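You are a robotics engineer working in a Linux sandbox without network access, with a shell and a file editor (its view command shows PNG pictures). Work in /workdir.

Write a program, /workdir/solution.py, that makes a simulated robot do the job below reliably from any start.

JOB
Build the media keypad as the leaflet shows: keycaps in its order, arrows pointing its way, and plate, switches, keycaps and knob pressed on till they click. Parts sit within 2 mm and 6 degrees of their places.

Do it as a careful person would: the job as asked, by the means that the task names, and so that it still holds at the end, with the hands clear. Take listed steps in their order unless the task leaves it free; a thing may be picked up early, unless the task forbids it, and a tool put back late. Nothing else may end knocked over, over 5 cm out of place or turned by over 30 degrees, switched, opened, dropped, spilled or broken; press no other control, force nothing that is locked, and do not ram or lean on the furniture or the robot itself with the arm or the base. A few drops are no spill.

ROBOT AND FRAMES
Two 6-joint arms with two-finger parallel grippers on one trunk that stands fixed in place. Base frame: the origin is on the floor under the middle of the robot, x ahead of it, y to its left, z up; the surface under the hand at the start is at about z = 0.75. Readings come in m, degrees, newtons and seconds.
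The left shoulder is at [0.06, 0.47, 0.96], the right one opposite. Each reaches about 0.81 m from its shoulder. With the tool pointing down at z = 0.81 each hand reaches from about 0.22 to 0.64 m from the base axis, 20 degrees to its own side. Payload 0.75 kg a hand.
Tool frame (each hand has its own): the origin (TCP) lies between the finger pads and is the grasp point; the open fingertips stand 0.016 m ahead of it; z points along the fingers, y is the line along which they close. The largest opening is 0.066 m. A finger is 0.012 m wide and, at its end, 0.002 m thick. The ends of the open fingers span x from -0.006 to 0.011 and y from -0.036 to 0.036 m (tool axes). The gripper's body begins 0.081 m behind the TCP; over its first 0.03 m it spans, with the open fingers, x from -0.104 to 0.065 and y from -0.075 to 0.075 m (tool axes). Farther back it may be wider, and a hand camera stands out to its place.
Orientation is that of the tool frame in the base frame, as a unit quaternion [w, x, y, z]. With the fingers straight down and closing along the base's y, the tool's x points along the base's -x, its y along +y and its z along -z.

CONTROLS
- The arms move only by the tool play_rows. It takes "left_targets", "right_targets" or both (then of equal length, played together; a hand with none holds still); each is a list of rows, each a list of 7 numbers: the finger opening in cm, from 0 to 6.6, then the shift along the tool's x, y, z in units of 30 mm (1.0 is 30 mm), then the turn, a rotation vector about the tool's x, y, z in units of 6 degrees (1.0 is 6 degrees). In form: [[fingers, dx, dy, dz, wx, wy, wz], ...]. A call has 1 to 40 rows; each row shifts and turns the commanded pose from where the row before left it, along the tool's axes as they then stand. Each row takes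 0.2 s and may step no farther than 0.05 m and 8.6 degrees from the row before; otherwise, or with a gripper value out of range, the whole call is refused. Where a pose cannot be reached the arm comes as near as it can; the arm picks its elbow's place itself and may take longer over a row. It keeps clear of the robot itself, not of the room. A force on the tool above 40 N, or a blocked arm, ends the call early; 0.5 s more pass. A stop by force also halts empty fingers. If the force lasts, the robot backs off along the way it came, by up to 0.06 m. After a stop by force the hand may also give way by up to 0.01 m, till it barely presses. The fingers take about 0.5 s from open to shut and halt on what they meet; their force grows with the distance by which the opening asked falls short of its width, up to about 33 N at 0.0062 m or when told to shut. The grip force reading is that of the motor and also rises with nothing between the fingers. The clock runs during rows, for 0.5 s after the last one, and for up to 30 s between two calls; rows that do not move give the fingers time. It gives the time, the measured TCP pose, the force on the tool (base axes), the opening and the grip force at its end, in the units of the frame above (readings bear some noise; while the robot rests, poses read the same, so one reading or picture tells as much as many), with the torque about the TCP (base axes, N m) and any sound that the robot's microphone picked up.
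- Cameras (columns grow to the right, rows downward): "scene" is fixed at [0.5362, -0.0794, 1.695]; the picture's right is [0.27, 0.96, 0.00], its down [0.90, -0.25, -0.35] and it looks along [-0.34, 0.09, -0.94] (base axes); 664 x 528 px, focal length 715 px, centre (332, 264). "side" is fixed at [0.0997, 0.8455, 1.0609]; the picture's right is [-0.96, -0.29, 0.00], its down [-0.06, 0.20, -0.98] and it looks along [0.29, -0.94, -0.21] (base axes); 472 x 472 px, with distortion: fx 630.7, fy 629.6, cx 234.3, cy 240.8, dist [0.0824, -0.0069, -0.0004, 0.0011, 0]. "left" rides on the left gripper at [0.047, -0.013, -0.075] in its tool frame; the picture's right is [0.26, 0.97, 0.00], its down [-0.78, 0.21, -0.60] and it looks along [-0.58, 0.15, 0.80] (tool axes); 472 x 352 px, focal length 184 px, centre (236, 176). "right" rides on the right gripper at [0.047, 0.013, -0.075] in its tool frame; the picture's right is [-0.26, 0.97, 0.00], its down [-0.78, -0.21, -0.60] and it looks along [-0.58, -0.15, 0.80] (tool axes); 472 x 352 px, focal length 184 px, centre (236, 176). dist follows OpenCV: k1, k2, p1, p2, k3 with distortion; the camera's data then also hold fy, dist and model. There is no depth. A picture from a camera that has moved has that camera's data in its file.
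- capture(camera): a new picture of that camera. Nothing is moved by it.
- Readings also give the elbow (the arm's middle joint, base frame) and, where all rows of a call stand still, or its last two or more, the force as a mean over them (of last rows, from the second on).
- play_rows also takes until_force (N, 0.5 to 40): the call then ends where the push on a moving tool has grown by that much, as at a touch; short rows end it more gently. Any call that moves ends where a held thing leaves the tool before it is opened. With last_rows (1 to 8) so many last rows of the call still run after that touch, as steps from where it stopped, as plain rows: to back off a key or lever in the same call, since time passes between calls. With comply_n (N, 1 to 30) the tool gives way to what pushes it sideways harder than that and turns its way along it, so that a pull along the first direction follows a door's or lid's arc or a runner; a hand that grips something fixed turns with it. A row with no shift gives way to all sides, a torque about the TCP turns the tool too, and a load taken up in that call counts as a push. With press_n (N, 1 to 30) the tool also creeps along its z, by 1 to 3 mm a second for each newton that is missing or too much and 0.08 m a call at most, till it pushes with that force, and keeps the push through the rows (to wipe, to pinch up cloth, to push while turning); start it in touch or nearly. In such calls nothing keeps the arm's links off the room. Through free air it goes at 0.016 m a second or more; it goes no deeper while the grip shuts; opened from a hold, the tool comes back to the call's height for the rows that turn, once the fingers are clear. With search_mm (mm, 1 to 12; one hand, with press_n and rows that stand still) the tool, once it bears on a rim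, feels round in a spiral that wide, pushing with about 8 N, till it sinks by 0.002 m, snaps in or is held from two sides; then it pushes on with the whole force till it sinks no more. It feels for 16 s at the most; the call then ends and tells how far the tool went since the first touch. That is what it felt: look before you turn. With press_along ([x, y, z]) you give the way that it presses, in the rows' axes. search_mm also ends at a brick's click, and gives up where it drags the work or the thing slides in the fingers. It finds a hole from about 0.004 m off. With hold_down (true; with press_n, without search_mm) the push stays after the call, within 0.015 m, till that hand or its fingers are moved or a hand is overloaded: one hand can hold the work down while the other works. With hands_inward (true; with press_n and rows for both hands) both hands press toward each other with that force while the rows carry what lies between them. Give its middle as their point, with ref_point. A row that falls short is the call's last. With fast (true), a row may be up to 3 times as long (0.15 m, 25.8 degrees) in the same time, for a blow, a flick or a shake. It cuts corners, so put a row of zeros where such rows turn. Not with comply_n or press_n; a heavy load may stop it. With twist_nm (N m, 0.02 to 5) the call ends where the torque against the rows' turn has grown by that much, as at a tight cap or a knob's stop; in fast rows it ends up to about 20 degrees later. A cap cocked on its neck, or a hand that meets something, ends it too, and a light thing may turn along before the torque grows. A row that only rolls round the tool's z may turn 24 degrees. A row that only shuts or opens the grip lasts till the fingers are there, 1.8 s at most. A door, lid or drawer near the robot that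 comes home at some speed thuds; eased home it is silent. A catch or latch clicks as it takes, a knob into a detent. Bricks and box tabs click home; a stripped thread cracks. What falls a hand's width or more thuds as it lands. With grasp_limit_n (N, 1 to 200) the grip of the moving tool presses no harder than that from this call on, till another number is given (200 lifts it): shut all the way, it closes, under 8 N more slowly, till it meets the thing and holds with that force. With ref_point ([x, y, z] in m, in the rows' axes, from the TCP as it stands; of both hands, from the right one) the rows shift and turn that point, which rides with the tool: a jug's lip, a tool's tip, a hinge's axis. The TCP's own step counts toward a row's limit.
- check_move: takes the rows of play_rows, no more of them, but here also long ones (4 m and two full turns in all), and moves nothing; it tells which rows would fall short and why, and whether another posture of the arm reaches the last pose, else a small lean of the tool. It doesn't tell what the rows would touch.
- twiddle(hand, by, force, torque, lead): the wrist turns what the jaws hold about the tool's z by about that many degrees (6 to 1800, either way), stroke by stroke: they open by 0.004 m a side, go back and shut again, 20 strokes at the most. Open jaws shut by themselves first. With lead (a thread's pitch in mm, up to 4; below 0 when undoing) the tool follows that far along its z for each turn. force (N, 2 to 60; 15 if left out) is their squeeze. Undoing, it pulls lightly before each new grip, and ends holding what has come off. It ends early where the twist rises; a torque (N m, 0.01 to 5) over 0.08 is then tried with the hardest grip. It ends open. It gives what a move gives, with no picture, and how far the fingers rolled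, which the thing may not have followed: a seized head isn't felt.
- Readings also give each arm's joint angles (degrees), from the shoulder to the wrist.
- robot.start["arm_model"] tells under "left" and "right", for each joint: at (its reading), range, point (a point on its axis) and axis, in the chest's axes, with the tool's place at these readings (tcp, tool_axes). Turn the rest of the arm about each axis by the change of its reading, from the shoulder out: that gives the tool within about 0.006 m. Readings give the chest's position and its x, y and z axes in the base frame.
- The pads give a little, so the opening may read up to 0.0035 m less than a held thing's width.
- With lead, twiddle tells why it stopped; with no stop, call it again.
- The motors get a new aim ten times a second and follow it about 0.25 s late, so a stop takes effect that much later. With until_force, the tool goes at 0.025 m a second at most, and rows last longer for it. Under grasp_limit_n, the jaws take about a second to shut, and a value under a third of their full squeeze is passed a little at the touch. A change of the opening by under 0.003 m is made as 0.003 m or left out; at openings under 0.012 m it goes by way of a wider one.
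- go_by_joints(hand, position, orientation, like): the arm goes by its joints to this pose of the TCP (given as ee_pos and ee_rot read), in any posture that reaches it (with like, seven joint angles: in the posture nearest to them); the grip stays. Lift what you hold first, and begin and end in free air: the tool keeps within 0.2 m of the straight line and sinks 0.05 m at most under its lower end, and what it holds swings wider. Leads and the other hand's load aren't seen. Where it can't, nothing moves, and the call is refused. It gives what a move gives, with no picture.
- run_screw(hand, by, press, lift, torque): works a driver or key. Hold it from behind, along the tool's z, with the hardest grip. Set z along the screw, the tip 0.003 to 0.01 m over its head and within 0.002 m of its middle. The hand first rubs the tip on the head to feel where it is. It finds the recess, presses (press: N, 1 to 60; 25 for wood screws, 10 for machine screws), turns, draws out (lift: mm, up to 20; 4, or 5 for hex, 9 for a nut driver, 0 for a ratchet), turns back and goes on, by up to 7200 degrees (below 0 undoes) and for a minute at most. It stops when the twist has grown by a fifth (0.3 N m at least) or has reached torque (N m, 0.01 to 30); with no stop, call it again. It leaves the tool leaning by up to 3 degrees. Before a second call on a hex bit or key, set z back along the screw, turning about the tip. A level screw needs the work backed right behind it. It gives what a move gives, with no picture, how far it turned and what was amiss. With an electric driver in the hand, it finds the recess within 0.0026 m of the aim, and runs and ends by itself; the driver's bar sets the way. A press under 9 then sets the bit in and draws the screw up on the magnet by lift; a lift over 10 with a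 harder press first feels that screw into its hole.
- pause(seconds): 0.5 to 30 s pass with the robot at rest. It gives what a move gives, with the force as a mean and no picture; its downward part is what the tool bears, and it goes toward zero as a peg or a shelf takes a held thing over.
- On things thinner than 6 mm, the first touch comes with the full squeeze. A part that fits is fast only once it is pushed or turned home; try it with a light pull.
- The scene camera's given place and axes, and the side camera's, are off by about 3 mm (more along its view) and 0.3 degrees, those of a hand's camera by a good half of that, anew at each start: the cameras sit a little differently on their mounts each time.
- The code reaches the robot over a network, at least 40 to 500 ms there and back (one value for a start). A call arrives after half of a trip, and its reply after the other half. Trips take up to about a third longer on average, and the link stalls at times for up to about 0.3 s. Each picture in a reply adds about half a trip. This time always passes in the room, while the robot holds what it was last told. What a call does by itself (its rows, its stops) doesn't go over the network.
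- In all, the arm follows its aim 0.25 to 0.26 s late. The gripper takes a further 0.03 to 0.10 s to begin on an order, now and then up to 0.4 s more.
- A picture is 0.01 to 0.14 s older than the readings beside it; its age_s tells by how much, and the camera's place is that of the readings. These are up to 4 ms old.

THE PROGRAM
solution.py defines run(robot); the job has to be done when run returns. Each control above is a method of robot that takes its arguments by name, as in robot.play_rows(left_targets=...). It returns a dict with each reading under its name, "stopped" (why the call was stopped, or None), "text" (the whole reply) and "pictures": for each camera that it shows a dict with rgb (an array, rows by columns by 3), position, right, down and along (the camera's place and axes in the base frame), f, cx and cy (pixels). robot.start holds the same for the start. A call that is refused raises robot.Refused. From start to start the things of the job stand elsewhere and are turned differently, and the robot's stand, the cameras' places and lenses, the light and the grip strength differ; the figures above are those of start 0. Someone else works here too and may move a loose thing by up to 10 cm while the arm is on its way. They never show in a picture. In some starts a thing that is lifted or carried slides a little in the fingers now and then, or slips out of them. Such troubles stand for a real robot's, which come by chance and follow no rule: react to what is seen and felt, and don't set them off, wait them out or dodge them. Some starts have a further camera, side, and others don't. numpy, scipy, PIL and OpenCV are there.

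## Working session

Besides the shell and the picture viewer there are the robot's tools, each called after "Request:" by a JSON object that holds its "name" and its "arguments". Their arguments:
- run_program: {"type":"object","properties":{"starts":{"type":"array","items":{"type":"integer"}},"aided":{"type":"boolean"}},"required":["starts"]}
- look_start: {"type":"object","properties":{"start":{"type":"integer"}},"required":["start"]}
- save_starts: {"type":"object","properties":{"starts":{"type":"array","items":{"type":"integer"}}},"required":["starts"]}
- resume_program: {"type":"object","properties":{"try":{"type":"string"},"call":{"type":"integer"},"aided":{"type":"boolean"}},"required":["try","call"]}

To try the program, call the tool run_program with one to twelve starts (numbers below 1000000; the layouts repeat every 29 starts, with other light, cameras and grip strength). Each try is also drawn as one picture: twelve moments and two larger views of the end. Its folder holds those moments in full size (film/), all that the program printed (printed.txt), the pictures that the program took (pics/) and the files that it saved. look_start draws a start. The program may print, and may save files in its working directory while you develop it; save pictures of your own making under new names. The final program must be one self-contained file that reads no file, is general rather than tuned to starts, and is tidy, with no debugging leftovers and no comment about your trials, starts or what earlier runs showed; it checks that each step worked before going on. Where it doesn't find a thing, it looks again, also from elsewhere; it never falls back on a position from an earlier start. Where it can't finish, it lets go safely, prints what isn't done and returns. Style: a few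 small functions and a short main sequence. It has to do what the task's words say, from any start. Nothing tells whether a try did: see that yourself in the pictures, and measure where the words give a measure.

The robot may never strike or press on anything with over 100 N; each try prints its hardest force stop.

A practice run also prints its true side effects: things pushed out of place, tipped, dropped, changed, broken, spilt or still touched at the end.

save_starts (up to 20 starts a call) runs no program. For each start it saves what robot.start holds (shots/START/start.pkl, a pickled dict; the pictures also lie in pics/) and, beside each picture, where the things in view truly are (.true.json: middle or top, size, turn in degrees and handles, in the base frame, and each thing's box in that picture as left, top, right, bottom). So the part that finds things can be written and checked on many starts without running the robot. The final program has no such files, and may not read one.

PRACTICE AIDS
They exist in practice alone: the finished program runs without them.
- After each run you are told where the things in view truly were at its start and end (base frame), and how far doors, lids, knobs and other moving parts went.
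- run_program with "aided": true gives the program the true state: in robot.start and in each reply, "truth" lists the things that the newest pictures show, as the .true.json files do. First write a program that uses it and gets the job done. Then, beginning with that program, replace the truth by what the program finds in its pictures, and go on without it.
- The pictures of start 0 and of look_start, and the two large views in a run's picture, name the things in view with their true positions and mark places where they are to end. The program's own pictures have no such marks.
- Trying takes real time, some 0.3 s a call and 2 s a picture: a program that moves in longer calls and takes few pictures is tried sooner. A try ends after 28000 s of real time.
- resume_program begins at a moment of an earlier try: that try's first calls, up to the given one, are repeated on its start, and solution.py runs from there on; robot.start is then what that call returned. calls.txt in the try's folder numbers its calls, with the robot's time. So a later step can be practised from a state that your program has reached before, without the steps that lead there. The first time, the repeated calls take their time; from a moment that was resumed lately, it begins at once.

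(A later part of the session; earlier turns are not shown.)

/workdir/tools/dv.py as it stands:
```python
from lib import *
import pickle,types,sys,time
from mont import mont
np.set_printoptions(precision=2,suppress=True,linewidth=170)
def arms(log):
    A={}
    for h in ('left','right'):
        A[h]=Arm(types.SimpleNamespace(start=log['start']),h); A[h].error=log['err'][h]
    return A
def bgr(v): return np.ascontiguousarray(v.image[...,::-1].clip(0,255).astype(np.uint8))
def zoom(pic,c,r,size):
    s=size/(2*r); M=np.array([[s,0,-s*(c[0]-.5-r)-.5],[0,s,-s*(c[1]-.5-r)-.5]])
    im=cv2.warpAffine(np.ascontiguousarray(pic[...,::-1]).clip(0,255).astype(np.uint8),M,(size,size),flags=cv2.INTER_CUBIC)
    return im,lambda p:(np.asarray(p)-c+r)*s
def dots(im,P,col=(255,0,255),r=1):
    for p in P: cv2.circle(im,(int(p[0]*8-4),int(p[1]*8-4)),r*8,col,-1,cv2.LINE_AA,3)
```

```bash
cd /workdir; cat src/i_bench.py src/k_handle.py
```

```text
# ---------------------------------------------------------------- what lies where

@dataclass(eq=False)
class Big:
    """One of the long parts. Its frame lies in the middle of its underside."""
    name: str
    edges: np.ndarray
    blocks: list            # outlines and their heights
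    width: float
    hold: float             # the height of the fingertips on it
    height: float           # at which it lies over the mat at first
    handle: tuple = None    # x, width and hold of a bit by which it can be lifted from above, however it lies
    pose: np.ndarray = None
    home: np.ndarray = None
    lost: bool = False      # whether it may no longer lie at its pose

    @property
    def corners(self):
        return at_height(along_outline(oblong(160, self.width), 8), 0)

    def paint_in(self, view, board):
        """How likely each pixel shows the part's colour."""
        find_paints(view, board)
        green = view.shares[..., PAINTS.index("green")]
        return green if self.edges is CIRCUIT_EDGES else view.cover - green

    def painted(self, view, paint, pose):
        inside = at_height(along_outline(oblong(150, 36), 5), np.median(self.edges[:, 2]) / MM)
        return sample(paint, view.project(carry(pose, inside))).mean()

    def on_stands(self):
        return (self.home is not None and gap(self.pose[:3, 3], self.home[:3, 3]) < 20 * MM
                and abs(carry(inv(self.home) @ self.pose, self.corners)[:, 2]).max() < 4 * MM)

    def lies_at(self, places):
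        ends = at_height(oblong(146, 24), 0)
        return np.linalg.norm(carry(places, ends) - carry(self.pose, ends), axis=-1).max(-1).min() < 3.7 * MM


@dataclass(eq=False)
class Thing:
    """A loose small part; its kind and pose are known once it has been looked at closely."""
    point: np.ndarray
    paints: np.ndarray
    kind: Kind = None
    pose: np.ndarray = None

    def block(self):
        if self.pose is None:
            return shift(self.point), disc(21), 9
        corners = carry(self.pose, self.kind.corners) / MM
        return np.eye(4), cv2.convexHull(corners[:, :2].astype(np.float32))[:, 0], corners[:, 2].max()


class Bench:
    """The robot's two arms, and what it knows of the things before it."""

    def __init__(self, robot):
        self.robot = robot
        self.arms = self.left, self.right = Arm(robot, "left"), Arm(robot, "right")
        self.plate = Big("plate", PLATE_EDGES, [(oblong(160, 46), 5)], 46, 0.3, 8, (69.7, 20.3, 1))
        self.circuit = Big("circuit board", CIRCUIT_EDGES, [(oblong(154, 40), 1.6), (disc(16, KNOB_X), 20)], 40, -3.5, 8,
                           (KNOB_X, 12, 2.6))
        self.keypad = Big("case", CASE_EDGES, [(oblong(160, 46), 14), (oblong(66, 34), 19), (oblong(150, 4), 25)], 46, 4, 0)
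        self.big, self.loose = [self.plate, self.circuit, self.keypad], []
        self.wary, self.tips = False, 0     # whether a part may have fallen on the keypad, and how often that was tilted

    def relief(self, without=None, fixed_only=False):
        blocks = [(self.board, oblong(590, 210), 0), (self.board, RACK, 6.2),
                  (np.eye(4), oblong(354, 2000), 850),                          # the robot's stand
                  (self.leaflet, oblong(1200, 300, 0, 178), 25),                # tools beside the leaflet
                  (self.leaflet, oblong(320, 300, -460, -60), 40)]              # the dish
        blocks += [(self.board, stand, 8) for stand in STANDS]
        blocks += [(part.pose, *block) for part in self.big if part is not without for block in part.blocks]
        blocks += [thing.block() for thing in self.loose if thing is not without and not fixed_only]
        return Relief(self.board, self.leaflet, blocks)

    def over_rack(self, point):
        return bool((abs(carry(inv(self.board), point)[:2] / MM - RACK.mean(0)) < np.ptp(RACK, axis=0) / 2 + 3).all())

    def sort_out(self, view):
        """Keeps those paints of the view that lie over the bare mat or table, and the bright ones over the dark rack."""
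        pixels = np.stack(np.meshgrid(*[np.arange(size) + 0.5 for size in view.open.shape[::-1]]), -1)
        x, y, _ = np.moveaxis(carry(inv(self.leaflet), view.hits(pixels, TABLE_Z)) / MM, -1, 0)
        fixed, behind = self.relief(fixed_only=True), np.zeros(x.shape)
        for level in MAT_Z + np.array([2, 6, 12, 18, 24, 31, 38]) * MM:
            points = view.hits(pixels, level)
            top = fixed.tops(points, [2])[0]
            behind = np.maximum(behind, (top - MAT_Z) * (top > level) * (points[..., 0] > 0.185))
        low = (x > -295) & (x < 358) & (y > -265) & (y < np.where(abs(x) < 216, -1, 25)) & (behind < 7 * MM)
        bare = low & (behind == 0)
        find_paints(view, self.board)
        view.shares[..., :-1] *= low[..., None]
        view.shares[~bare, -3:-1] = view.shares[~bare, -3:-1] ** 3 * [1, 0]
        view.cover = np.clip(2.5 * np.where(bare, view.cover, view.shares[..., :-1].sum(2)) - 1.25, 0, 1)
        return view

    def note_loose(self, view, near=None, steepest=42 * DEG):
        """Brings the list of loose parts up to date with this view. Around `near` it adds none that may be mere glare."""
        steep = lambda point: unit(view.pose[:3, 3] - point)[2] > np.cos(steepest)
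        patch = np.mgrid[-4:5:2, -4:5:2, 0:1].reshape(3, -1).T * MM
        self.sort_out(view)
        self.loose = [thing for thing in self.loose
                      if not (steep(thing.point) and paints_at(view, thing.point + patch)[-1] > 0.9)]
        frame = self.board @ shift([20 * MM, 0, 5 * MM])
        cover, grid = top_view(view, view.cover, frame, (0.36, 0.17), 1.5 * MM)
        cover = cv2.GaussianBlur(cover, (0, 0), 3)
        cover -= np.maximum(*[cv2.morphologyEx(cover, cv2.MORPH_OPEN, np.ones(line)) for line in ((1, 41), (41, 1))])
        for peak in sorted(peaks(cover, 4, 0.23), key=lambda peak: -cover[peak]):
            point = carry(frame, [*grid[peak], 0])
            paints = paints_at(view, point + patch)
            point = view.hits(view.project(point), floor_under(self.board, point) + 6 * MM)
            wanted = near is None or gap(point, near) < 50 * MM and paints[PAINTS.index("white")] < 0.8 * paints[:-1].sum()
            if wanted and steep(point) and all(gap(point, thing.point) > 13 * MM for thing in self.loose):
                self.loose.append(Thing(point, paints))
        return view

    def spot_big(self, view, part):
        """The two likeliest poses of a long part in a picture from afar; a lost one may lean."""
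        paint = part.paint_in(view, self.board)
        homes = [other.home for other in self.big if other is not part and other.pose is not None and not other.lost and other.on_stands()]

        def worth(fit):
            pose, quality = fit
            own = part.home is not None and gap(pose[:3, 3], part.home[:3, 3]) < 12 * MM
            taken = any(gap(pose[:3, 3], home[:3, 3]) < 40 * MM for home in homes)
            outside = max(0, off_board(self.board, pose[:3, 3]) + 15) / 100
            return quality + 0.3 * part.painted(view, paint, pose) + 0.15 * own - 0.3 * taken - 0.15 * self.over_rack(pose[:3, 3]) - outside

        rolls, give = ((-40, -22, 0, 22, 40), 5) if part.lost else ((0,), 0.1)
        guesses = [guess for roll in rolls for guess in spot_long_part(view, paint, self.board, part.edges, part.height, roll * DEG)]
        fits = [refine([view], part.edges, guess, (2, 2, 0.1, give, give, 1.5), (3, 2, 1.5)) for guess in guesses]
        best, *others = [pose for pose, _ in sorted(fits, key=worth, reverse=True)]
        return best, max(others, key=lambda pose: gap(pose[:3, 3], best[:3, 3]) > 15 * MM or abs(pose[:3, 0] @ best[:3, 0]) < 0.95)

    def scene(self):
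        return View(self.robot.capture(camera="scene")["pictures"]["scene"])

    def park(self, *arms):
        for arm in arms:
            drawn_in, parked = parking(arm)
            if not np.allclose(arm.joints, parked, atol=4 * DEG):
                travel(arm, arm.true_pose(drawn_in), self.relief())
                arm.swing(parked)

    def use(self, arm):
        """Takes the other arm out of this one's way, and this one back from its side."""
        self.park(self.left if arm is self.right else self.right)
        drawn_in, parked = parking(arm)
        if np.allclose(arm.joints, parked, atol=4 * DEG):
            arm.swing(drawn_in)
        return arm

    def survey(self):
        self.park(*self.arms)
        self.loose = []
        return self.note_loose(self.scene(), steepest=70 * DEG)

    def get_ready(self):
        """Finds the board and the things on it, and calibrates both arms against them."""
        for arm in self.arms:
            for joints in parking(arm):
                arm.swing(joints)
        view = self.scene()
        self.board, quality = find_board(view)
        if quality < 0.25:
            raise Trouble("the project board is not to be seen")
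        self.leaflet = find_leaflet(view, self.board)
        self.plate.home, self.circuit.home = self.board @ shift(np.array([[-195, -45, 8], [-195, 45, 8]]) * MM)
        for part in self.big:
            part.pose, _ = self.spot_big(view, part)
        self.note_loose(view, steepest=70 * DEG)
        for arm in (self.right, self.left):
            calibrate(self.use(arm), self.board, [(part.edges, part.pose) for part in self.big])


# ---------------------------------------------------------------- looking at small parts and moving them

def look_at(bench, arm, point, distance, earlier=()):
    """A view of the point with the fingers this far from it, from another side than the earlier views."""
    relief = bench.relief()
    yaw, lean = np.mgrid[0:360:15, -40:41:20].reshape(2, -1) * DEG
    poses = np.concatenate([pointing_down(point, yaw, lean) @ shift(np.array([x, 0, -distance]) * MM) for x in (-8, -45)])
    sights = unit((poses @ arm.true_mount())[:, :3, 3] - point)
    cost = abs(arm.joints_for(poses) - arm.joints).max(1) + 100 * ~arm.reaches(poses) + np.repeat([0, 4], len(yaw))
    cost -= relief.room(carry(raised(poses, -10), hand_points(45 * MM)))
    cost += 8 * np.maximum(0, np.arccos(sights[:, 2]) - (45 if earlier else 25) * DEG)
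    for view in earlier:
        cost += 8 * np.maximum(0, 35 * DEG - np.arccos(np.clip(sights @ unit(view.pose[:3, 3] - point), -1, 1)))
    arm.grip = 45 * MM
    travel(arm, poses[np.argmin(cost)], relief)
    return arm.look()


def inspect(bench, thing):
    """Finds out what the thing is and how it lies, or strikes it from the list."""
    left, right = [gap(thing.point, arm.shoulder) for arm in bench.arms]
    arm = bench.use(bench.left if left < max(0.58, right) else bench.right)
    floors = [bench.board] + [raised(bench.board, 6.2)] * bench.over_rack(thing.point)
    views = [bench.note_loose(look_at(bench, arm, thing.point, 50), thing.point)]
    while thing in bench.loose and len(views) < 4:
        views.append(bench.note_loose(look_at(bench, arm, thing.point, 50, views), thing.point))
        found = [reading for floor in floors for reading in readings(views, floor, thing.point, [thing.kind] if thing.kind else KINDS)]
        for kind in {kind for _, kind, _ in found if PROPPED in kind.rests}:
            found += propped_readings(views, bench.board, thing.point, kind)
        score, kind, pose = max(found, key=lambda reading: reading[0], default=(0, None, None))
        if score < 0.3:
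            break
        rivals = [rival for rival, other, lie in found
                  if other is not kind or lie[:3, 2] @ pose[:3, 2] < 0.95 or abs(lie[2, 3] - pose[2, 3]) > 4 * MM]
        if len(views) == 4 or score > max(rivals, default=0) + 0.1:
            thing.kind, thing.pose, thing.point = kind, pose, centre(kind, pose)
            return
    bench.loose = [other for other in bench.loose if other is not thing]


def overviews(bench, arms):
    """Pictures of the whole table, each searched for loose parts: the scene camera's, then those of these hands."""
    yield bench.survey()
    for arm in arms:
        for x, y in itertools.product((-230, -100, 30) if arm is bench.left else (290, 160), (-55, 55)):
            yield bench.note_loose(look_at(bench, bench.use(arm), carry(bench.board, np.array([x, y, 0]) * MM), 100))


def find(bench, kind, count=1):
    """A loose part of this kind whose pose is known. It looks on till it has seen `count` of them."""
    for _ in itertools.chain([None], overviews(bench, bench.arms)):
        for _ in range(20):
            known, unknown = [[thing for thing in bench.loose if thing.kind is wanted] for wanted in (kind, None)]
            if len(known) >= count and known[-1].pose is not None:
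                return known[-1]
            if len(known) >= count:
                inspect(bench, known[-1])
            elif unknown:               # glare can hide a colour, so it may be any of them
                inspect(bench, max(unknown, key=lambda thing: resemblance(kind, thing.paints)))
    raise Missing(f"a {kind.name} is missing")


def measure_held(arm, view):
    """Brings the pose of the held small part up to date from this picture, and checks which way its mark points."""
    arm.check_hold()
    kind, guess, fits = arm.part, arm.pose @ arm.held, []
    frame = moved_to(arm.pose, centre(kind, guess))
    for swings, spread, doubt in (([0], (1.5, 0.7, 1, 2, 4, 2), 0), ([-20, 0, 20], (3, 1, 2, 3, 6, 3), 0.05)):
        for swing, (turned, alias) in itertools.product(swings, enumerate(kind.aliases)):
            pose, quality = locate(view, kind.edges, frame @ about(Y, swing * DEG) @ inv(frame) @ guess @ alias, spread, frame)
            fits.append((quality - doubt - 0.04 * bool(turned), pose))
        score, pose = max(fits, key=lambda fit: fit[0])
        if score > 0.3:
            break
    arm.held = inv(arm.pose) @ pose


def reach_for(bench, arm, thing, grasp, width):
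    """Puts the open fingers around the part; gives the part's pose as it was seen last."""
    arm.grip = width + 10 * MM
    travel(bench.use(arm), backed(thing.pose @ grasp, APPROACH), bench.relief())
    view = bench.note_loose(arm.look(), thing.point)
    pose, quality = locate(view, thing.kind.edges, thing.pose, (2.5, 2.5, 0.2, 1, 1, 3), shift(thing.point))
    if quality < 0.15 or thing not in bench.loose:
        raise Trouble(f"the {thing.kind.name} is no longer where it was")
    arm.grip, goal = width, pose @ grasp
    arm.shunned.append(goal)
    arm.slide(backed(goal, 15), 5 * MM)
    arm.settle(backed(goal, 12), goal[:3, 2], MM)
    arm.slide(goal, 3 * MM)
    if np.linalg.norm((goal - arm.pose)[:3, 3]) > 1.2 * MM:
        arm.play([arm.aim + np.clip(arm.joints_for(goal) - arm.joints, -0.5 * DEG, 0.5 * DEG)])
    bench.loose.remove(thing)
    return pose


def pick_up(bench, arm, thing, grasp):
    kind = thing.kind
    arm.take(kind, reach_for(bench, arm, thing, grasp, opening(kind)), kind.width, kind.middle * MM * Z)
    arm.slide(raised(backed(arm.pose, 10), 20))
    measure_held(arm, arm.look())


def set_down(bench, arm):
    """Sets the held part down on a free spot, turned as far toward upright as the hand can; gives it as a loose thing."""
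    kind, held, relief = arm.part, arm.held, bench.relief()
    slant = np.arctan2(held[0, 2], -held[2, 2]) / DEG
    tool = Regrasps(bench, kind, relief).best_placing(bench.arms.index(arm), slant)
    pose = grounded(kind, shift(tool[:3, 3] - centre(kind, tool @ held)) @ tool @ held, MAT_Z)
    goal = pose @ inv(held)
    travel(arm, raised(backed(goal, 12), 12), relief)
    arm.slide(backed(goal, 10))
    arm.settle(backed(goal, 6), goal[:3, 2], MM)
    arm.check_hold()
    arm.slide(backed(goal, -1), 2 * MM)
    arm.release()
    bench.loose.append(Thing(centre(kind, pose), None, kind))
    arm.slide(backed(goal, APPROACH))
    return bench.loose[-1]


def move_into_the_open(bench, thing, arm, grasp, width):
    """Carries a hemmed-in part to a free spot as it lies."""
    pose = reach_for(bench, arm, thing, grasp, width)
    arm.set_grip(0)
    level = flat(*centre(thing.kind, pose), np.arctan2(-arm.pose[0, 1], arm.pose[1, 1]))
    width, corners = max(arm.width / MM, 9), carry(inv(level) @ pose, thing.kind.corners)
    arm.take(replace(thing.kind, width=width, middle=0, rests=(0,), corners=corners), level, width, corners.mean(0))
    arm.slide(raised(backed(arm.pose, 10), 20))
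    set_down(bench, arm).kind = thing.kind


def make_room(bench, thing, worth):
    """Moves the part, or else a neighbour, into the open if that takes less effort than `worth`; tells whether it did."""
    near = sorted(bench.loose, key=lambda other: gap(other.point, thing.point))
    for other in [other for other in near if gap(other.point, thing.point) < 45 * MM]:
        if other.pose is None:
            inspect(bench, other)
        if other not in bench.loose:
            return True
        arm, grasp, cost, width = choose_any_grasp(bench, other)
        if cost < worth:
            move_into_the_open(bench, other, arm, grasp, width)
            return True
    return False


def fetch(bench, kind, seat):
    """Gets a part of this kind upright into the left hand; gives the tool's pose that would seat it."""
    for moves in range(12):
        thing = find(bench, kind)
        arm, grasp, cost = choose_grasp(bench, thing, bench.keypad.pose @ seat, 3 * moves)
        if cost > 18 + 3 * moves and make_room(bench, thing, cost - 6):
            continue
        if cost == np.inf:
            raise Missing(f"no hand can get at the {kind.name}")
        pick_up(bench, arm, thing, grasp)
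        if arm is bench.left and carry(inv(arm.held), FINGERTIP)[2] / MM > kind.hold - 3.5:
            tools = [tool for tool in seated_tools(bench, seat) if strain(arm, tool) < np.inf]
            if tools:
                return min(tools, key=lambda tool: strain(arm, tool))
        set_down(bench, arm)
    raise Trouble(f"the {kind.name} would not come upright")
```

```bash
cd /workdir; cat src/c_view.py src/d_arm.py src/g_cal.py
```

```text
# ---------------------------------------------------------------- pictures

def camera_pose(picture):
    axes = np.array([picture["right"], picture["down"], picture["along"]]).T
    return shift(picture["position"]) @ turn(Rotation.from_matrix(axes).as_rotvec())


class View:
    """A picture with its camera's pose; convex bodies in `blockers` (camera frame) hide parts of it."""

    def __init__(self, picture, pose=None, blockers=()):
        self.pose = camera_pose(picture) if pose is None else pose
        self.focal, self.centre = picture["f"], np.array([picture["cx"], picture["cy"]])
        self.image = cv2.GaussianBlur(picture["rgb"].astype(np.float32), (0, 0), 0.6)
        self.open = np.zeros(self.image.shape[:2], np.float32)
        self.open[3:-3, 3:-3] = 1
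        for corners in blockers:
            self.hide(corners)

    def hide(self, corners):
        hull = cv2.convexHull(self.pixels(corners).clip(-9000, 9000).astype(np.int32))
        cv2.fillConvexPoly(self.open, hull, 0)
        cv2.polylines(self.open, [hull], True, 0, 3)

    def pixels(self, points):
        return self.centre + self.focal * points[..., :2] / np.maximum(points[..., 2:], 4 * MM)

    def project(self, points):
        return self.pixels(carry(inv(self.pose), points))

    def hits(self, pixels, z):
        """Where the rays through these pixels meet the level z."""
        rays = rotate(self.pose, np.insert((pixels - self.centre) / self.focal, 2, 1, axis=-1))
        return self.pose[:3, 3] + rays * (z - self.pose[2, 3]) / np.minimum(rays[..., 2:], -0.01)


def sample(image, pixels):
    grid = pixels.reshape(-1, pixels.shape[-2], 2).astype(np.float32) - 0.5
    parts = [cv2.remap(image, grid[i:i + 30000], None, cv2.INTER_LINEAR) for i in range(0, len(grid), 30000)]
    return np.concatenate(parts).reshape(pixels.shape[:-1] + image.shape[2:])


def any_contrast(change):
    return np.linalg.norm(change, axis=-1)


def onto_mat(change):
    return 3 * np.maximum(change @ [1, -1, 0], 0)


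def seen_edges(view, edges, placed):
    """The edge points that face the camera and are not hidden, with their pixels and normals."""
    points = carry(placed, edges[:, :3])
    one, other = [(rotate(placed, edges[:, i:i + 3]) * unit(points)).sum(1) < -0.02 for i in (6, 9)]
    pixels = view.pixels(points)
    along = unit(view.pixels(points + 0.1 * MM * rotate(placed, edges[:, 3:6])) - pixels)
    keep = np.where(edges[:, 12] > 0, one ^ other, one | other) & (sample(view.open, pixels) > 0.99)
    keep = np.flatnonzero(keep)[np.unique(pixels[keep] // 2.5 @ [1, 1000], return_index=True)[1]]
    return edges[keep, :3], pixels[keep], along[keep] @ [[0, 1], [-1, 0]]


def clearness(change, level):
    return np.tanh(5 * change / (level.mean(-1) + 20))


def nearest_edges(view, pixels, normals, reach, contrast):
    """How far along each normal the picture has an edge, and how clear (0 to 1) that edge is."""
    steps = np.arange(-reach - 1, reach + 1.01, 0.5)
    line = pixels[:, None] + steps[:, None] * normals[:, None]
    side = 0.7 * (normals @ [[0, 1], [-1, 0]])[:, None]
    profile = (sample(view.image, line + side) + sample(view.image, line - side)) / 2
    slope = contrast(profile[:, 2:] - profile[:, :-2])
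    steps = steps[2:-2]
    before, here, after = slope[:, :-2], slope[:, 1:-1], slope[:, 2:]
    clear = clearness(here, profile[:, 2:-2]) * (here >= np.maximum(before, after))
    clear *= sample(view.open, line[:, 2:-2]) > 0.5
    best = np.arange(len(pixels)), np.argmax(clear * np.exp(-1.2 * (steps / reach) ** 2), 1)
    bend = np.minimum(before[best] - 2 * here[best] + after[best], -1e-6)
    return steps[best[1]] + np.clip((before[best] - after[best]) / bend, -1, 1) / 4, clear[best] ** 2


def align(sights, place, spread, reaches, start=None):
    """Finds the numbers x (near zero, within about `spread`) that lay model edges on picture edges.

    `sights` lists (view, edges); place(x) gives each one's model-to-camera transform.
    Returns x and the share of the visible edge points that found their edge.
    """
    spread = np.asarray(spread, float)
    x = np.zeros(len(spread)) if start is None else np.array(start)
    for reach in reaches:
        placed = np.array([place(x + step) for step in np.vstack([0 * x, np.diag(spread) * 1e-4])])
        rows = [np.zeros((0, len(x) + 2))]
        for i, (view, edges) in enumerate(sights):
            points, pixels, normals = seen_edges(view, edges, placed[0, i])
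            if len(points):
                contrast = onto_mat if edges is MAT_EDGES else any_contrast
                slopes = ((view.pixels(carry(placed[1:, i], points)) - pixels) * normals).sum(2).T / 1e-4
                rows.append(np.column_stack([slopes, *nearest_edges(view, pixels, normals, reach, contrast)]))
        rows = np.vstack(rows)
        slopes, offsets, clear, change = rows[:, :-2], rows[:, -2], rows[:, -1], 0 * x
        for _ in range(5):
            miss = offsets - slopes @ change
            weighted = slopes.T * clear / (1 + (miss / (0.25 * reach + 0.2)) ** 2) ** 2 / (0.25 * reach + 0.2) ** 2
            change = np.linalg.solve(weighted @ slopes + np.eye(len(x)), weighted @ offsets - x / spread)
        x = x + change * spread
    return x, (clear * np.exp(-(miss / 0.8) ** 2)).sum() / (len(miss) + 10)


def refine(views, edges, guess, spread, reaches=(8, 6, 4, 3, 2, 1.5), frame=None):
    """The pose near `guess` at which the edges fit the pictures; `spread` is in mm and degrees along `frame`."""
    frame = guess if frame is None else frame
    nudged = lambda x: frame @ nudge(x) @ inv(frame) @ guess
    x, quality = align([(view, edges) for view in views], lambda x: [inv(view.pose) @ nudged(x) for view in views],
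                       np.multiply(spread, [MM, MM, MM, DEG, DEG, DEG]), reaches)
    return nudged(x), quality


def locate(view, edges, guess, spread, frame=None):
    """Like `refine`, but from several starts along the frame's x and y, so that no edge is taken for its neighbour."""
    frame = guess if frame is None else frame
    steps = np.stack(np.meshgrid(*[np.arange(-2.5, 2.51, 0.5 / size) * size for size in spread[:2]], [0]), -1)[:, :, 0]
    poses = frame @ shift(steps * MM) @ inv(frame) @ guess
    points, _, normals = seen_edges(view, edges, inv(view.pose) @ guess)
    if len(points) < 10:
        return guess, 0
    pixels = view.project(carry(poses, points))
    one, other = sample(view.image, pixels + 0.8 * normals), sample(view.image, pixels - 0.8 * normals)
    scores = (clearness(any_contrast(one - other), (one + other) / 2) ** 2).mean(-1).astype(np.float32)
    starts = [poses[peak] for peak in sorted(peaks(scores, 2, 0), key=lambda peak: -scores[peak])[:4]]
    fits = [refine([view], edges, start, spread, (3, 2, 1.5), frame) for start in starts]
    fits.append(refine([view], edges, guess, spread, (6, 4, 3, 2, 1.5), frame))
    way = lambda pose: (inv(frame) @ pose @ inv(guess) @ frame)[:2, 3] / MM / spread[:2]
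    return max(fits, key=lambda fit: fit[1] - 0.01 * (way(fit[0]) ** 2).sum())


# ---------------------------------------------------------------- the arms

UPPER_ARM, FOREARM, HAND = np.array([0.0595, 0, 0.3]), 0.3, 0.1997
LOWEST = np.array([-170, -100, 28, -120, 14, -170]) * DEG
HIGHEST = np.array([170, 66, 170, 120, 122, 170]) * DEG
SAG = np.array([0, -0.95, -0.55, 0, 0, 0]) * DEG
FRICTION = np.array([0.28, 0.62, 0.36, 0.13, 0.1, 0.28]) * DEG
USUAL_LEAD = np.array([SAG - FRICTION, SAG + FRICTION])     # of the aim, for joints that turn down and up
STIFFNESS = np.array([43, 265, 227, 10.4, 37.1, 10.4])
FINGERTIP = np.array([3.5, 0, 16]) * MM
ERROR_SPREAD = np.r_[np.array([1, 1, 1, 2.5, 2.5, 3]) * DEG, [2 * MM] * 3, [0.15 * DEG] * 3, 6 * MM, 6 * MM, 2 * MM]


def finger_corners(side, width):
    """The corners of one finger in the tool frame."""
    profile = [(-1.5, 0, 16), (8.5, 0, 16), (-1.5, 2.5, 16), (8.5, 2.5, 16), (-22, 5, -40), (31, 5, -36),
               (-20, 31, -42), (21, 28, -38), (-22, 5, -80), (24, 5, -80), (-22, 33, -80), (33, 33, -55)]
    return (np.array(profile) * MM + [0, width / 2, 0]) * [1, side, 1]


def rows_needed(poses):
    """Into how many rows the way through these evenly spaced poses has to be split."""
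    steps = inv(poses[:-1]) @ poses[1:]
    sizes = np.linalg.norm(steps[:, :3, 3], axis=1) / (45 * MM), np.linalg.norm(rotation_vector(steps), axis=1) / (8 * DEG)
    return int(np.max(sizes) * len(steps)) + 1


class Arm:
    """One arm. Its poses are true ones: the readings corrected by the errors that `calibrate` finds."""

    def __init__(self, robot, side):
        self.robot, self.side = robot, side
        model = robot.start["arm_model"][side]
        self.shoulder = np.add(model["point"][1], robot.start["chest position"])
        self.handed = np.sign(model["axis"][0][2])
        self.error = np.zeros(15)           # joint offsets, camera mount, shift against the board
        self.lead = USUAL_LEAD
        self.read(robot.start)
        self.aim, self.grip, self.clicks = self.joints.copy(), self.width, 0
        self.part, self.held, self.span = None, None, 0     # what is in the hand, its pose there, and its width
        self.shunned = []                   # poses of grasps that were begun and did not succeed
        self.mount = inv(self.forward(self.joints)) @ camera_pose(robot.start["pictures"][side])

    def forward(self, q):
        a = np.moveaxis(q, -1, 0)
        return (shift(self.shoulder) @ about(Z, a[0]) @ about(Y, a[1]) @ shift(UPPER_ARM) @ about(Y, a[2])
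                @ shift(FOREARM * Z) @ about(Z, a[3]) @ about(Y, a[4]) @ shift(HAND * Z) @ about(Z, a[5]))

    def inverse(self, pose):
        x, y, z = np.moveaxis(pose[..., :3, 3] - HAND * pose[..., :3, 2] - self.shoulder, -1, 0)
        upper, crank = np.linalg.norm(UPPER_ARM), np.arctan2(UPPER_ARM[0], UPPER_ARM[2])
        bend = np.arccos(np.clip((x * x + y * y + z * z - upper ** 2 - FOREARM ** 2) / (2 * upper * FOREARM), -1, 1))
        swing = np.arctan2(y, x)
        pitch = np.arctan2(np.hypot(x, y), z) - np.arctan2(FOREARM * np.sin(bend), upper + FOREARM * np.cos(bend))
        wrist = about(Y, -pitch - bend) @ about(Z, -swing) @ pose
        return np.stack([swing, pitch - crank, bend + crank, np.arctan2(wrist[..., 1, 2], wrist[..., 0, 2]),
                         tilt_of(wrist), np.arctan2(wrist[..., 2, 1], -wrist[..., 2, 0])], -1)

    def true_pose(self, q, error=None):
        error = self.error if error is None else error
        return shift(error[12:]) @ self.forward(q + error[:6])

    def true_mount(self, error=None):
        error = self.error if error is None else error
        return shift(error[6:9]) @ self.mount @ turn(error[9:12])

    def joints_for(self, pose):
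        return self.inverse(shift(-self.error[12:]) @ pose) - self.error[:6]

    def reaches(self, pose):
        q = self.joints_for(pose)
        return ((q > LOWEST) & (q < HIGHEST)).all(-1)

    @property
    def pose(self):
        return self.true_pose(self.joints)

    def read(self, reply):
        w, *xyz = reply[self.side + "_ee_rot"]
        self.joints = self.inverse(shift(reply[self.side + "_ee_pos"]) @ turn(Rotation.from_quat([*xyz, w]).as_rotvec()))
        self.width, self.force = reply[self.side + "_width"], np.array(reply[self.side + "_wrist_force"])
        self.reply = reply

    def snap(self):
        """A picture of the hand camera, and the joints at which it was taken."""
        picture = self.robot.capture(camera=self.side)["pictures"][self.side]
        return picture, self.joints

    def view(self, picture, q):
        fingers = [carry(inv(self.true_mount()), finger_corners(side, self.width)) for side in (-1, 1)]
        return View(picture, self.true_pose(q) @ self.true_mount(), fingers)

    def look(self):
        return self.view(*self.snap())

    def aim_for(self, q, sense=0):
        """The aim that brings the joints to q against weight and friction, when they turn in this sense (-1 to 1)."""
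        reach = gap(backed(self.forward(q), HAND / MM)[..., :3, 3], self.shoulder)
        load = 1 + np.multiply.outer((reach - 0.4) / 0.55, [0, 1, 1, 0, 0, 0])
        return q + load * (self.lead.mean(0) + sense * (self.lead[1] - self.lead[0]) / 2)

    def order(self, control, aim, **arguments):
        """Calls one of the robot's controls that leaves the joints with this aim."""
        try:
            reply = control(**arguments)
        except self.robot.Refused as refusal:
            raise Declined(f"the {self.side} arm refused a move: {refusal}")
        self.read(reply)
        self.clicks += any(sound in reply["text"] for sound in ("snap", "click"))
        self.aim = self.joints if reply["stopped"] else aim
        if reply["stopped"]:
            raise Stopped(f"the {self.side} arm was stopped: {reply['stopped']}")

    def swing(self, q):
        """Goes to these joint angles, all joints together."""
        aim = self.aim_for(q)
        pose, d = self.forward(aim), aim / DEG * [self.handed, 1, 1, self.handed, 1, self.handed]
        *xyz, w = Rotation.from_matrix(pose[:3, :3]).as_quat()
        try:
            self.order(self.robot.go_by_joints, aim, hand=self.side, position=pose[:3, 3].tolist(), orientation=[w, *xyz],
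                       like=[*d[:2], 0, *d[2:]])
        except Declined:
            self.play([aim])

    def play(self, aims):
        """Plays rows through these joint aims, with more rows between those that lie far apart."""
        path = [self.aim]
        for aim in aims:
            path += list(np.linspace(path[-1], aim, rows_needed(self.forward(np.linspace(path[-1], aim, 9))) + 1)[1:])
        for first in range(0, len(path) - 1, 40):
            poses = self.forward(np.array(path[first:first + 41]))
            steps = inv(poses[:-1]) @ poses[1:]
            rows = np.c_[np.full(len(steps), min(self.grip * 100, 6.6)), steps[:, :3, 3] / 0.03, rotation_vector(steps) / (6 * DEG)]
            self.order(self.robot.play_rows, path[first + len(steps)], **{self.side + "_targets": rows.tolist()})

    def slide(self, goal, step=15 * MM):
        """Goes straight to the goal."""
        start = self.pose
        swivel, way = rotation_vector(goal @ inv(start)), goal[:3, 3] - start[:3, 3]
        count = int(np.clip(np.ceil(max(np.linalg.norm(way) / step, np.linalg.norm(swivel) / (6 * DEG))), 1, 39))
        share = np.linspace(0, 1, count + 1)[:, None]
        path = self.joints_for(moved_to(turn(share * swivel) @ start, start[:3, 3] + share * way))
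        self.play(self.aim_for(path[1:], np.clip(np.diff(path, axis=0) * count / (0.1 * DEG), -1, 1)))

    def settle(self, goal, onward, within=0.7 * MM):
        """Comes to rest at the goal with each joint turning as it will on its way onward, and learns from each miss."""
        q = self.joints_for(goal)
        way = self.joints_for(moved_to(goal, goal[:3, 3] + 4.5 * MM * onward)) - q
        sense = np.sign(way + np.array([1, 0, 0, 1, 0, 1]) * 0.1 * DEG)
        back = q - 0.7 * way - sense * 0.25 * DEG
        for gain in (0.65, 0.5, 0.4, 0.3, 0.3, 0.3, 0.3, 0.3, 0.3):
            self.play([self.aim_for(back, -1.3 * sense)] * 2 + list(self.aim_for(np.linspace(back, q, 4)[1:], sense)))
            lead = self.lead + gain * np.clip(q - self.joints, -DEG, DEG) * np.where([sense < 0, sense > 0], 1, 0.3)
            self.lead = np.clip(lead, USUAL_LEAD - 1.5 * DEG, USUAL_LEAD + 1.5 * DEG)
            miss = (goal - self.pose)[:3, 3]
            if np.linalg.norm(miss - 0.7 * (miss @ onward) * onward) < within:
                break

    def push(self, rest, force, rows=4):
        """Aims the soft joints past `rest` so that the fingertips press straight down with this force."""
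        tips = carry(self.true_pose(rest + np.vstack([np.zeros(6), np.eye(6) * 1e-4])), FINGERTIP)
        aim = self.aim_for(rest) - force * (tips[1:, 2] - tips[0, 2]) / 1e-4 / STIFFNESS
        self.play(np.linspace(self.aim, aim, rows + 1)[1:])

    def set_grip(self, width):
        self.grip = width
        self.play([self.aim])

    def holds(self):
        return self.part is not None and self.span - 3.6 < self.width / MM < self.span + 1.5

    def check_hold(self):
        if not self.holds():
            raise Trouble(f"the {self.part.name} is not in the {self.side} hand as it should be")

    def take(self, part, pose, width, middle):
        """Shuts the fingers on a bit of the part that lies at this pose; they centre that bit between them."""
        self.set_grip(0)
        held = inv(self.pose) @ pose
        self.part, self.held, self.span = part, shift(-carry(held, middle) * Y) @ held, width
        self.check_hold()
        self.shunned.pop()

    def release(self):
        self.part = None
        self.set_grip((self.span + 11) * MM)


def parking(arm):
    """The arm's joints when it is drawn in, and when it is then swung outward, out of the scene camera's sight."""
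    eye, swings = np.array(arm.robot.start["pictures"]["scene"]["position"]), np.sign(arm.shoulder[1]) * np.arange(0, 121, 15) * DEG
    bases = shift(arm.shoulder) @ about(Z, swings)
    poses = bases @ pointing_down([0.18, 0, 0.04], 0)
    stops = arm.inverse(poses)
    elbows, wrists = carry(bases @ about(Y, stops[:, 1]), UPPER_ARM), carry(poses, -HAND * Z)
    limbs = np.linspace([bases[:, :3, 3], elbows, wrists], [elbows, wrists, poses[:, :3, 3]], 5, axis=1).reshape(15, -1, 1, 3) - eye
    radii = np.r_[[0.05] * 5, [0.04] * 5, 0.06, 0.08, 0.11, 0.08, 0.05][:, None, None]
    sights = unit(at_height(np.mgrid[230:581:30, -280:481:30].reshape(2, -1).T, MAT_Z / MM) - eye)
    hidden = ((np.linalg.norm(np.cross(limbs, sights), axis=-1) < radii) & ((limbs * sights).sum(-1) > 0)).any(0).mean(-1)
    return stops[0], stops[np.argmin(hidden + 0.01 * abs(swings))]


def calibrate(arm, board, marks):
    """Looks at the board from several sides and learns how the arm's readings are off."""
    side, shots, arm.error = np.sign(arm.shoulder[1]), [], 0 * arm.error
    stops = [(200, -70, 150, 0, 0), (180, -30, 110, -60, 20), (180, -30, 100, 60, -10), (70, -60, 120, 50, 15),
             (70, -40, 100, -50, -10), (0, -70, 150, 0, 25), (0, -20, 100, 70, 0), (-80, -50, 110, -30, 10),
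             (130, -50, 90, -85, 0), (130, -40, 130, 20, -15)]
    for along, across, height, yaw, lean in stops:
        point = carry(board, np.array([-side * (along + 40 * (side < 0)), across, height]) * MM)
        out = (point - arm.shoulder) * [1, 1, 0]
        point -= unit(out) * max(0, np.linalg.norm(out) - 0.53)
        point[0] = np.clip(point[0], 0.26, 1)
        goal = pointing_down(point, np.arctan2(out[1], out[0]) + yaw * DEG, -lean * DEG)
        if arm.reaches(goal):
            arm.swing(arm.joints_for(goal))
            shots.append(arm.snap())
    arm.error, quality = fit_errors(arm, shots, board, marks)
    if quality < 0.3:
        raise Trouble(f"the {arm.side} hand's camera does not show the board as expected")
```

```bash
cd /workdir; cat tools/t_big.py; cat tools/pics.py; grep -v '^ *$' runs/068_start353/out.txt | cut -c1-200 | sed -n 1,90p
```

```text
from dv import *
d='/workdir/runs/'+sys.argv[1]
P=pickle.load(open(d+'/pics.pkl','rb')); ims=[]
for i in map(int,sys.argv[2:]):
    tag,pic,C,T,w,truth,fits,side=P[i]; v=View(pic,C); im=cv2.resize(bgr(v),None,fx=1.4,fy=1.4,interpolation=cv2.INTER_CUBIC)
    for e,g,p in fits[:1]:
        dots(im,1.4*seen_edges(v,e,inv(C)@p)[1]); print(i,'fit',(carry(p,2.5*MM*Z)/MM).round(),round(yaw_of(p)/DEG),round(tilt_of(p)/DEG))
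    print(i,tag,[(t['name'][-5:],t['centre'],t['yaw'],t.get('tilt')) for t in truth if 'plate' in t['name'] or 'circ' in t['name']])
    ims.append(cv2.resize(im,(660,492)))
mont(ims,2,'/workdir/tmp/a.png')
from dv import *
import glob
# run tags scale cols [crop radius]
d=sorted(glob.glob(f'/workdir/runs/{sys.argv[1]}*'),key=len)[0]
P=pickle.load(open(d+'/pics.pkl','rb')); tags=sys.argv[2].split(','); ims=[]; k=float(sys.argv[3])
for i,(tag,pic,C,T,w,truth,fits,side) in enumerate(P):
    if tag in tags or str(i) in tags or tags==['all'] or any('-' in t and int(t.split('-')[0])<=i<=int(t.split('-')[1]) for t in tags):
        im=255*(pic['rgb']/255.)**.8; v=View(pic,C)
        if len(sys.argv)>5 and T is None: continue
        if len(sys.argv)>5:
            c=v.project(fits[0][2][:3,3] if fits and np.ptp(fits[0][0][:,0])<.05 else carry(T,[0.005,0,.035])); r=int(sys.argv[5]); im,f=zoom(im,c,r,int(2*r*k))
        else: im=cv2.resize(im[...,::-1].astype(np.uint8),None,fx=k,fy=k,interpolation=cv2.INTER_CUBIC); f=lambda p:p*k
        for e,g,p in fits: dots(im,f(seen_edges(v,e,inv(C)@p)[1]),(255,0,255),1)
        cv2.putText(im,f'{i} {tag} {side[0]}',(3,14),0,.45,(0,255,255),1); ims.append(im)
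mont(ims,int(sys.argv[4]),'/workdir/tmp/a.png')
 > get_ready #0 t0 
  > calibrate #6 t13 right 
  > calibrate #30 t38 left 
 > fit_circuit_board #50 t57 
  > back_on_stands #50 t57  circuit board
  > take_big #50 t57  case
   > choose_big_grasp #50 t57  case False 0
   < choose_big_grasp 3.487 1 [11.5 -0.0 20.0 -180.0 0.0 0.0] 46 [0. 0. 0.]
   > measure_big #50 t57  case
    measure_big pic1 q0.70 [0.0 0.2 0.5 -0.1 -0.5 0.9]
    measure_big pic1 q0.70 [-0.0 -0.2 0.5 0.1 0.5 0.9]
   settle 2 [0.1 -0.5 -0.6 0.1 -0.1 -0.1]
   slide [0.3 -0.5 0.5 0.1 -0.2 0.1] F [-1.9  1.2  2.8]
   width 0.0456
  < take_big [461.4 141.8 761.0 -0.0 -0.0 -135.1]
  > lay_down #61 t70  case
   measure_held_big pic2 q0.80 [1.0 0.2 -0.2 0.3 0.7 -0.1]
   > lower #65 t74 left 6
    settle 9 [-1.0 0.4 0.8 -0.4 -0.1 -0.1]
    slide [-0.6 -0.5 -1.2 0.3 -0.2 0.0] F [ 8.5 -7.1 -6.1]
    slide [-0.2 -1.4 -6.3 0.5 -0.2 0.1] F [-6.9  6.3 -4.4]
   < lower 5.325
   measure_held_big pic3 q0.80 [0.0 0.0 -0.0 0.1 -0.1 -0.0]
   > lower #78 t92 left 6
    settle 3 [0.3 0.4 0.0 -0.3 -0.0 -0.1]
    slide [0.1 -0.7 -3.8 0.2 -0.0 0.2] F [ 3.9 -3.3 -3.7]
    slide [-0.4 -1.8 -6.9 0.9 -0.1 -0.2] F [ 4.  -2.8 -3.7]
   < lower 5.850
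   measure_held_big pic4 q0.80 [0.0 -0.0 -0.0 -0.1 -0.0 -0.0]
   > lower #85 t100 left 6
    settle 2 [0.1 -0.4 -0.4 -0.0 -0.2 0.3]
    slide [0.4 -1.3 -3.9 0.5 0.1 -0.2] F [ 1.7 -0.8 -4.4]
    slide [0.1 -3.3 -8.9 1.0 0.1 -0.1] F [ 1.2 -0.3 -3. ]
   < lower 7.844
   measure_held_big pic5 q0.79 [-0.0 0.0 -0.0 0.1 -0.0 0.0]
   > lower #91 t108 left 6
    settle 1 [0.4 0.1 -0.3 0.0 -0.1 -0.2]
    slide [0.4 -1.1 -4.7 0.4 -0.1 0.3] F [-3.6  2.7 -4.9]
    slide [-0.0 -3.4 -9.6 1.1 -0.1 -0.4] F [-1.4  0.3 -4.1]
   < lower 8.543
   measure_held_big pic6 q0.81 [-0.0 -0.0 -0.0 -0.0 0.0 -0.0]
   > lower #96 t113 left 6
    settle 9 [1.0 -0.6 -1.6 0.2 0.0 0.0]
    slide [0.7 -1.7 -2.1 0.4 0.1 0.0] F [ 1.3 -1.3 -1.7]
    slide [0.1 0.4 -1.4 0.1 -0.0 -0.5] F [-10.7   8.3  -1.1]
   < lower 0.371
  > put_on_pins #109 t133  circuit board case 5.800
   > take_big #109 t133  circuit board case
    > choose_big_grasp #109 t133  circuit board False 0
    < choose_big_grasp 0.713 1 [-3.5 0.0 12.5 -180.0 0.0 0.0] 40 [ 0.  0. -0.]
    > measure_big #109 t133  case
     measure_big pic7 q0.86 [-0.3 -1.5 0.5 -0.0 -0.2 0.5]
     measure_big pic7 q0.86 [0.3 1.5 0.5 0.0 0.2 0.5]
    > measure_big #112 t139  circuit board
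     measure_big pic8 q0.70 [-0.2 0.2 -0.7 0.0 0.2 -0.1]
     measure_big pic8 q0.48 [0.3 -0.2 -0.7 -0.0 -0.1 -0.1]
    settle 4 [-0.8 0.4 0.1 -0.2 0.1 0.1]
    slide [-0.6 0.8 1.2 -0.6 0.0 0.1] F [-3.6  2.6  3.9]
    width 0.0387
   < take_big [460.6 143.1 780.7 -0.0 0.2 45.4]
   > lay_down #125 t160  circuit board 5.800
    measure_held_big pic9 q0.67 [0.4 0.1 0.5 0.6 -0.4 0.3]
    > lower #129 t168 left 5.800
     settle 4 [0.0 -0.0 -0.8 0.0 0.2 0.0]
     slide [-0.2 0.2 -1.0 0.1 0.1 0.0] F [ 0.6 -1.3  3.3]
     slide [-0.4 0.3 -1.2 0.1 -0.0 -0.1] F [ 0.7 -1.2  3.1]
    < lower 0.252
   > measure_big #137 t179  circuit board
    measure_big pic10 q0.51 [0.3 -0.4 0.7 -0.2 -0.5 -0.1]
    measure_big pic10 q0.44 [-1.9 -0.0 3.3 0.1 1.4 0.4]
 > fit_plate #140 t181 
  > back_on_stands #140 t181  plate
  > measure_big #140 t181  circuit board
   measure_big pic11 q0.57 [1.5 0.7 2.7 -0.1 -1.0 0.4]
   measure_big pic11 q0.43 [-1.5 -0.7 3.0 0.1 1.1 0.5]
  > fit_circuit_board #143 t183 
   > back_on_stands #143 t183  circuit board
    > take_big #143 t183  circuit board
     > choose_big_grasp #143 t183  circuit board True 0
     < choose_big_grasp 1.040 1 [52.0 -3.5 18.6 127.3 127.3 -0.0] 12 [0.1 0.  0. ]
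     > measure_big #143 t183  circuit board
      measure_big pic12 q0.58 [-2.3 -0.3 -2.1 -0.2 0.2 -0.2]
      measure_big pic12 q0.42 [-3.7 0.3 -1.7 0.2 -0.8 -0.2]
     settle 2 [-0.3 -0.7 -0.3 0.0 0.3 0.0]
     slide [-0.8 -0.6 -0.8 -0.0 0.1 0.0] F [ 1.8 -1.6  3.3]
     width 0.0047
     TROUBLE the circuit board is not in the left hand as it should be
 > recover #153 t196 
  > free_hands #153 t196 
  > find_big #156 t199  circuit board
```

```bash
cd /workdir/tools; python3 t_big.py 068_start353 10 11 12 22 30 36; grep -v '^ *$' ../runs/068_start353/out.txt | cut -c1-160 | sed -n 90,260p | grep -v 'settle\|slide\|choose'
```

```text
10 fit [461. 143. 784.] 45 0
10 measure_big [('board', [0.459, 0.143, 0.79], 46.0, 0), ('plate', [0.445, 0.305, 0.771], -90.0, 0)]
11 fit [462. 145. 787.] 46 1
11 measure_big [('board', [0.459, 0.143, 0.79], 46.0, 0), ('plate', [0.445, 0.305, 0.771], -90.0, 0)]
12 fit [460. 143. 784.] 46 1
12 measure_big [('board', [0.459, 0.143, 0.79], 46.0, 0), ('plate', [0.445, 0.305, 0.771], -90.0, 0)]
22 fit [461. 144. 786.] 46 1
22 measure_big [('board', [0.457, 0.142, 0.79], 46.0, 0), ('plate', [0.445, 0.305, 0.771], -90.0, 0)]
30 fit [460. 144. 787.] 46 1
30 measure_big [('board', [0.457, 0.142, 0.79], 46.0, 0), ('plate', [0.445, 0.305, 0.771], -90.0, 0)]
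36 fit [459. 143. 786.] 46 0
36 measure_big [('board', [0.458, 0.142, 0.79], 46.0, 0), ('plate', [0.458, 0.142, 0.785], 46.0, 0)]
  > find_big #156 t199  circuit board
   > survey #156 t199 
   < survey 
  > survey #167 t225 
  < survey 
 > fit_plate #171 t234 
  > back_on_stands #171 t234  plate
  > measure_big #171 t234  circuit board
   measure_big pic16 q0.50 [-4.4 -0.8 -1.0 0.0 -0.3 -0.1]
   measure_big pic16 q0.44 [-0.9 0.7 -0.6 -0.1 -0.8 -0.5]
  > fit_circuit_board #175 t239 
   > back_on_stands #175 t239  circuit board
    > take_big #175 t239  circuit board
     > measure_big #175 t239  circuit board
      measure_big pic17 q0.48 [0.5 -0.1 -3.3 0.1 1.0 -0.6]
      measure_big pic17 q0.34 [-1.0 -0.1 -3.6 -0.1 -1.7 -0.3]
     width 0.0109
    < take_big [536.7 304.7 769.0 -0.0 -0.0 -90.1]
    > lay_down #186 t253  circuit board
     measure_held_big pic18 q0.70 [-0.1 0.4 -0.2 -0.2 1.2 0.3]
     > lower #190 t259 left 6
     < lower -0.217
   > put_on_pins #201 t275  circuit board case 5.800
    > take_big #201 t275  circuit board case
     > measure_big #201 t275  case
      measure_big pic19 q0.87 [1.1 -0.4 -0.1 -0.1 -0.0 0.2]
      measure_big pic19 q0.87 [-1.1 0.4 -0.0 0.1 0.0 0.2]
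     > measure_big #204 t280  circuit board
      measure_big pic20 q0.69 [-0.5 0.0 -0.6 -0.0 0.3 0.3]
      measure_big pic20 q0.47 [0.6 -0.0 -0.6 -0.0 -0.2 0.2]
     width 0.0387
    < take_big [459.6 142.6 780.6 0.1 0.2 45.6]
    > lay_down #215 t296  circuit board 5.800
     measure_held_big pic21 q0.69 [0.0 0.2 0.9 1.3 -0.3 0.0]
     > lower #219 t304 left 5.800
     < lower 0.595
    > measure_big #227 t316  circuit board
     measure_big pic22 q0.59 [1.7 0.4 3.2 -0.1 -1.6 0.3]
     measure_big pic22 q0.39 [-1.6 -0.2 1.8 0.1 0.7 0.5]
    TROUBLE the circuit board does not lie on its pins
 > recover #230 t318 
  > free_hands #230 t318 
  > survey #232 t320 
  < survey 
 > fit_plate #239 t329 
  > back_on_stands #239 t329  plate
  > measure_big #239 t329  circuit board
   measure_big pic24 q0.55 [-4.1 -0.8 -0.8 0.2 0.8 -0.4]
   measure_big pic24 q0.45 [2.6 0.6 -0.9 -0.0 -1.1 -0.4]
  > fit_circuit_board #243 t334 
   > back_on_stands #243 t334  circuit board
    > take_big #243 t334  circuit board
     > measure_big #243 t334  circuit board
      measure_big pic25 q0.56 [1.8 0.2 -2.9 0.0 0.9 0.2]
      measure_big pic25 q0.43 [-7.9 -0.3 -3.2 0.1 -0.8 0.3]
     width 0.0109
    < take_big [536.7 304.7 769.0 -0.0 -0.0 -90.1]
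    > lay_down #259 t356  circuit board
     measure_held_big pic26 q0.67 [0.0 -0.1 0.1 -0.1 -0.0 0.1]
     > lower #263 t362 left 6
     < lower -0.870
   > put_on_pins #268 t368  circuit board case 5.800
    > take_big #268 t368  circuit board case
     > measure_big #268 t368  case
      measure_big pic27 q0.87 [-0.1 -0.1 0.1 -0.0 0.0 0.1]
      measure_big pic27 q0.87 [0.1 0.1 0.1 0.0 -0.0 0.1]
     > measure_big #271 t373  circuit board
      measure_big pic28 q0.70 [-0.5 -1.0 -0.8 0.0 0.1 -0.1]
      measure_big pic28 q0.48 [-0.3 1.0 -0.8 -0.0 -0.5 -0.1]
     width 0.0387
    < take_big [459.5 142.7 780.7 0.1 0.2 45.8]
    > lay_down #281 t388  circuit board 5.800
     measure_held_big pic29 q0.68 [0.1 0.1 0.4 1.0 -0.2 0.1]
     > lower #285 t397 left 5.800
     < lower -0.028
    > measure_big #292 t406  circuit board
     measure_big pic30 q0.57 [1.6 0.4 3.3 -0.1 -1.5 0.3]
     measure_big pic30 q0.41 [-1.6 -0.4 3.2 0.2 1.4 0.4]
    TROUBLE the circuit board does not lie on its pins
 > recover #295 t408 
  > free_hands #295 t408 
  > survey #297 t410 
  < survey 
 > fit_plate #304 t419 
  > back_on_stands #304 t419  plate
  > measure_big #304 t419  circuit board
   measure_big pic32 q0.59 [-2.5 -0.5 -2.4 0.1 -0.1 -0.4]
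   measure_big pic32 q0.45 [2.5 0.5 -1.3 -0.0 -1.0 -0.5]
  > put_on_pins #308 t424  plate circuit board 3.500
   > take_big #308 t424  plate circuit board
    > measure_big #308 t424  circuit board
     measure_big pic33 q0.59 [2.0 0.6 2.4 -0.1 0.0 0.3]
     measure_big pic33 q0.42 [-2.0 -0.5 2.9 0.1 0.3 0.5]
    > measure_big #311 t430  plate
     measure_big pic34 q0.66 [-0.0 0.6 0.1 -0.0 0.1 -0.2]
     measure_big pic34 q0.38 [0.1 -0.6 -0.2 0.0 -0.1 -0.1]
    width 0.0453
   < take_big [460.0 143.8 786.3 0.6 -1.3 45.9]
   > lay_down #321 t446  plate 3.500
    measure_held_big pic35 q0.77 [-0.0 0.1 -0.3 0.2 -0.0 -0.2]
    > lower #325 t455 left 3.500
    < lower 0.093
   > measure_big #332 t464  plate
    measure_big pic36 q0.75 [-1.3 -0.0 -2.9 0.1 1.5 -0.2]
    measure_big pic36 q0.44 [1.2 0.0 -1.8 -0.1 -0.8 -0.3]
   TROUBLE the plate does not lie on its pins
 > recover #335 t467 
  > free_hands #335 t467 
  > survey #337 t469 
  < survey 
 > fit_plate #344 t478 
  > back_on_stands #344 t478  plate
   > take_big #344 t478  plate
    > measure_big #344 t478  plate
     measure_big pic38 q0.75 [-0.1 -0.2 -0.2 0.0 0.2 -0.0]
     measure_big pic38 q0.46 [0.1 0.2 -0.2 -0.0 -0.2 -0.1]
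    width 0.0453
   < take_big [446.7 304.8 769.0 0.0 0.0 89.9]
   > lay_down #355 t493  plate
    measure_held_big pic39 q0.65 [-0.4 0.0 -0.2 -0.7 -0.1 0.2]
    > lower #359 t497 left 6
    < lower -0.327
  > measure_big #370 t513  circuit board
   measure_big pic40 q0.42 [0.7 1.3 0.6 -0.1 -0.1 0.0]
   measure_big pic40 q0.35 [-0.7 -1.2 0.7 0.0 0.1 0.1]
  > fit_circuit_board #373 t516 
   > back_on_stands #373 t516  circuit board
```

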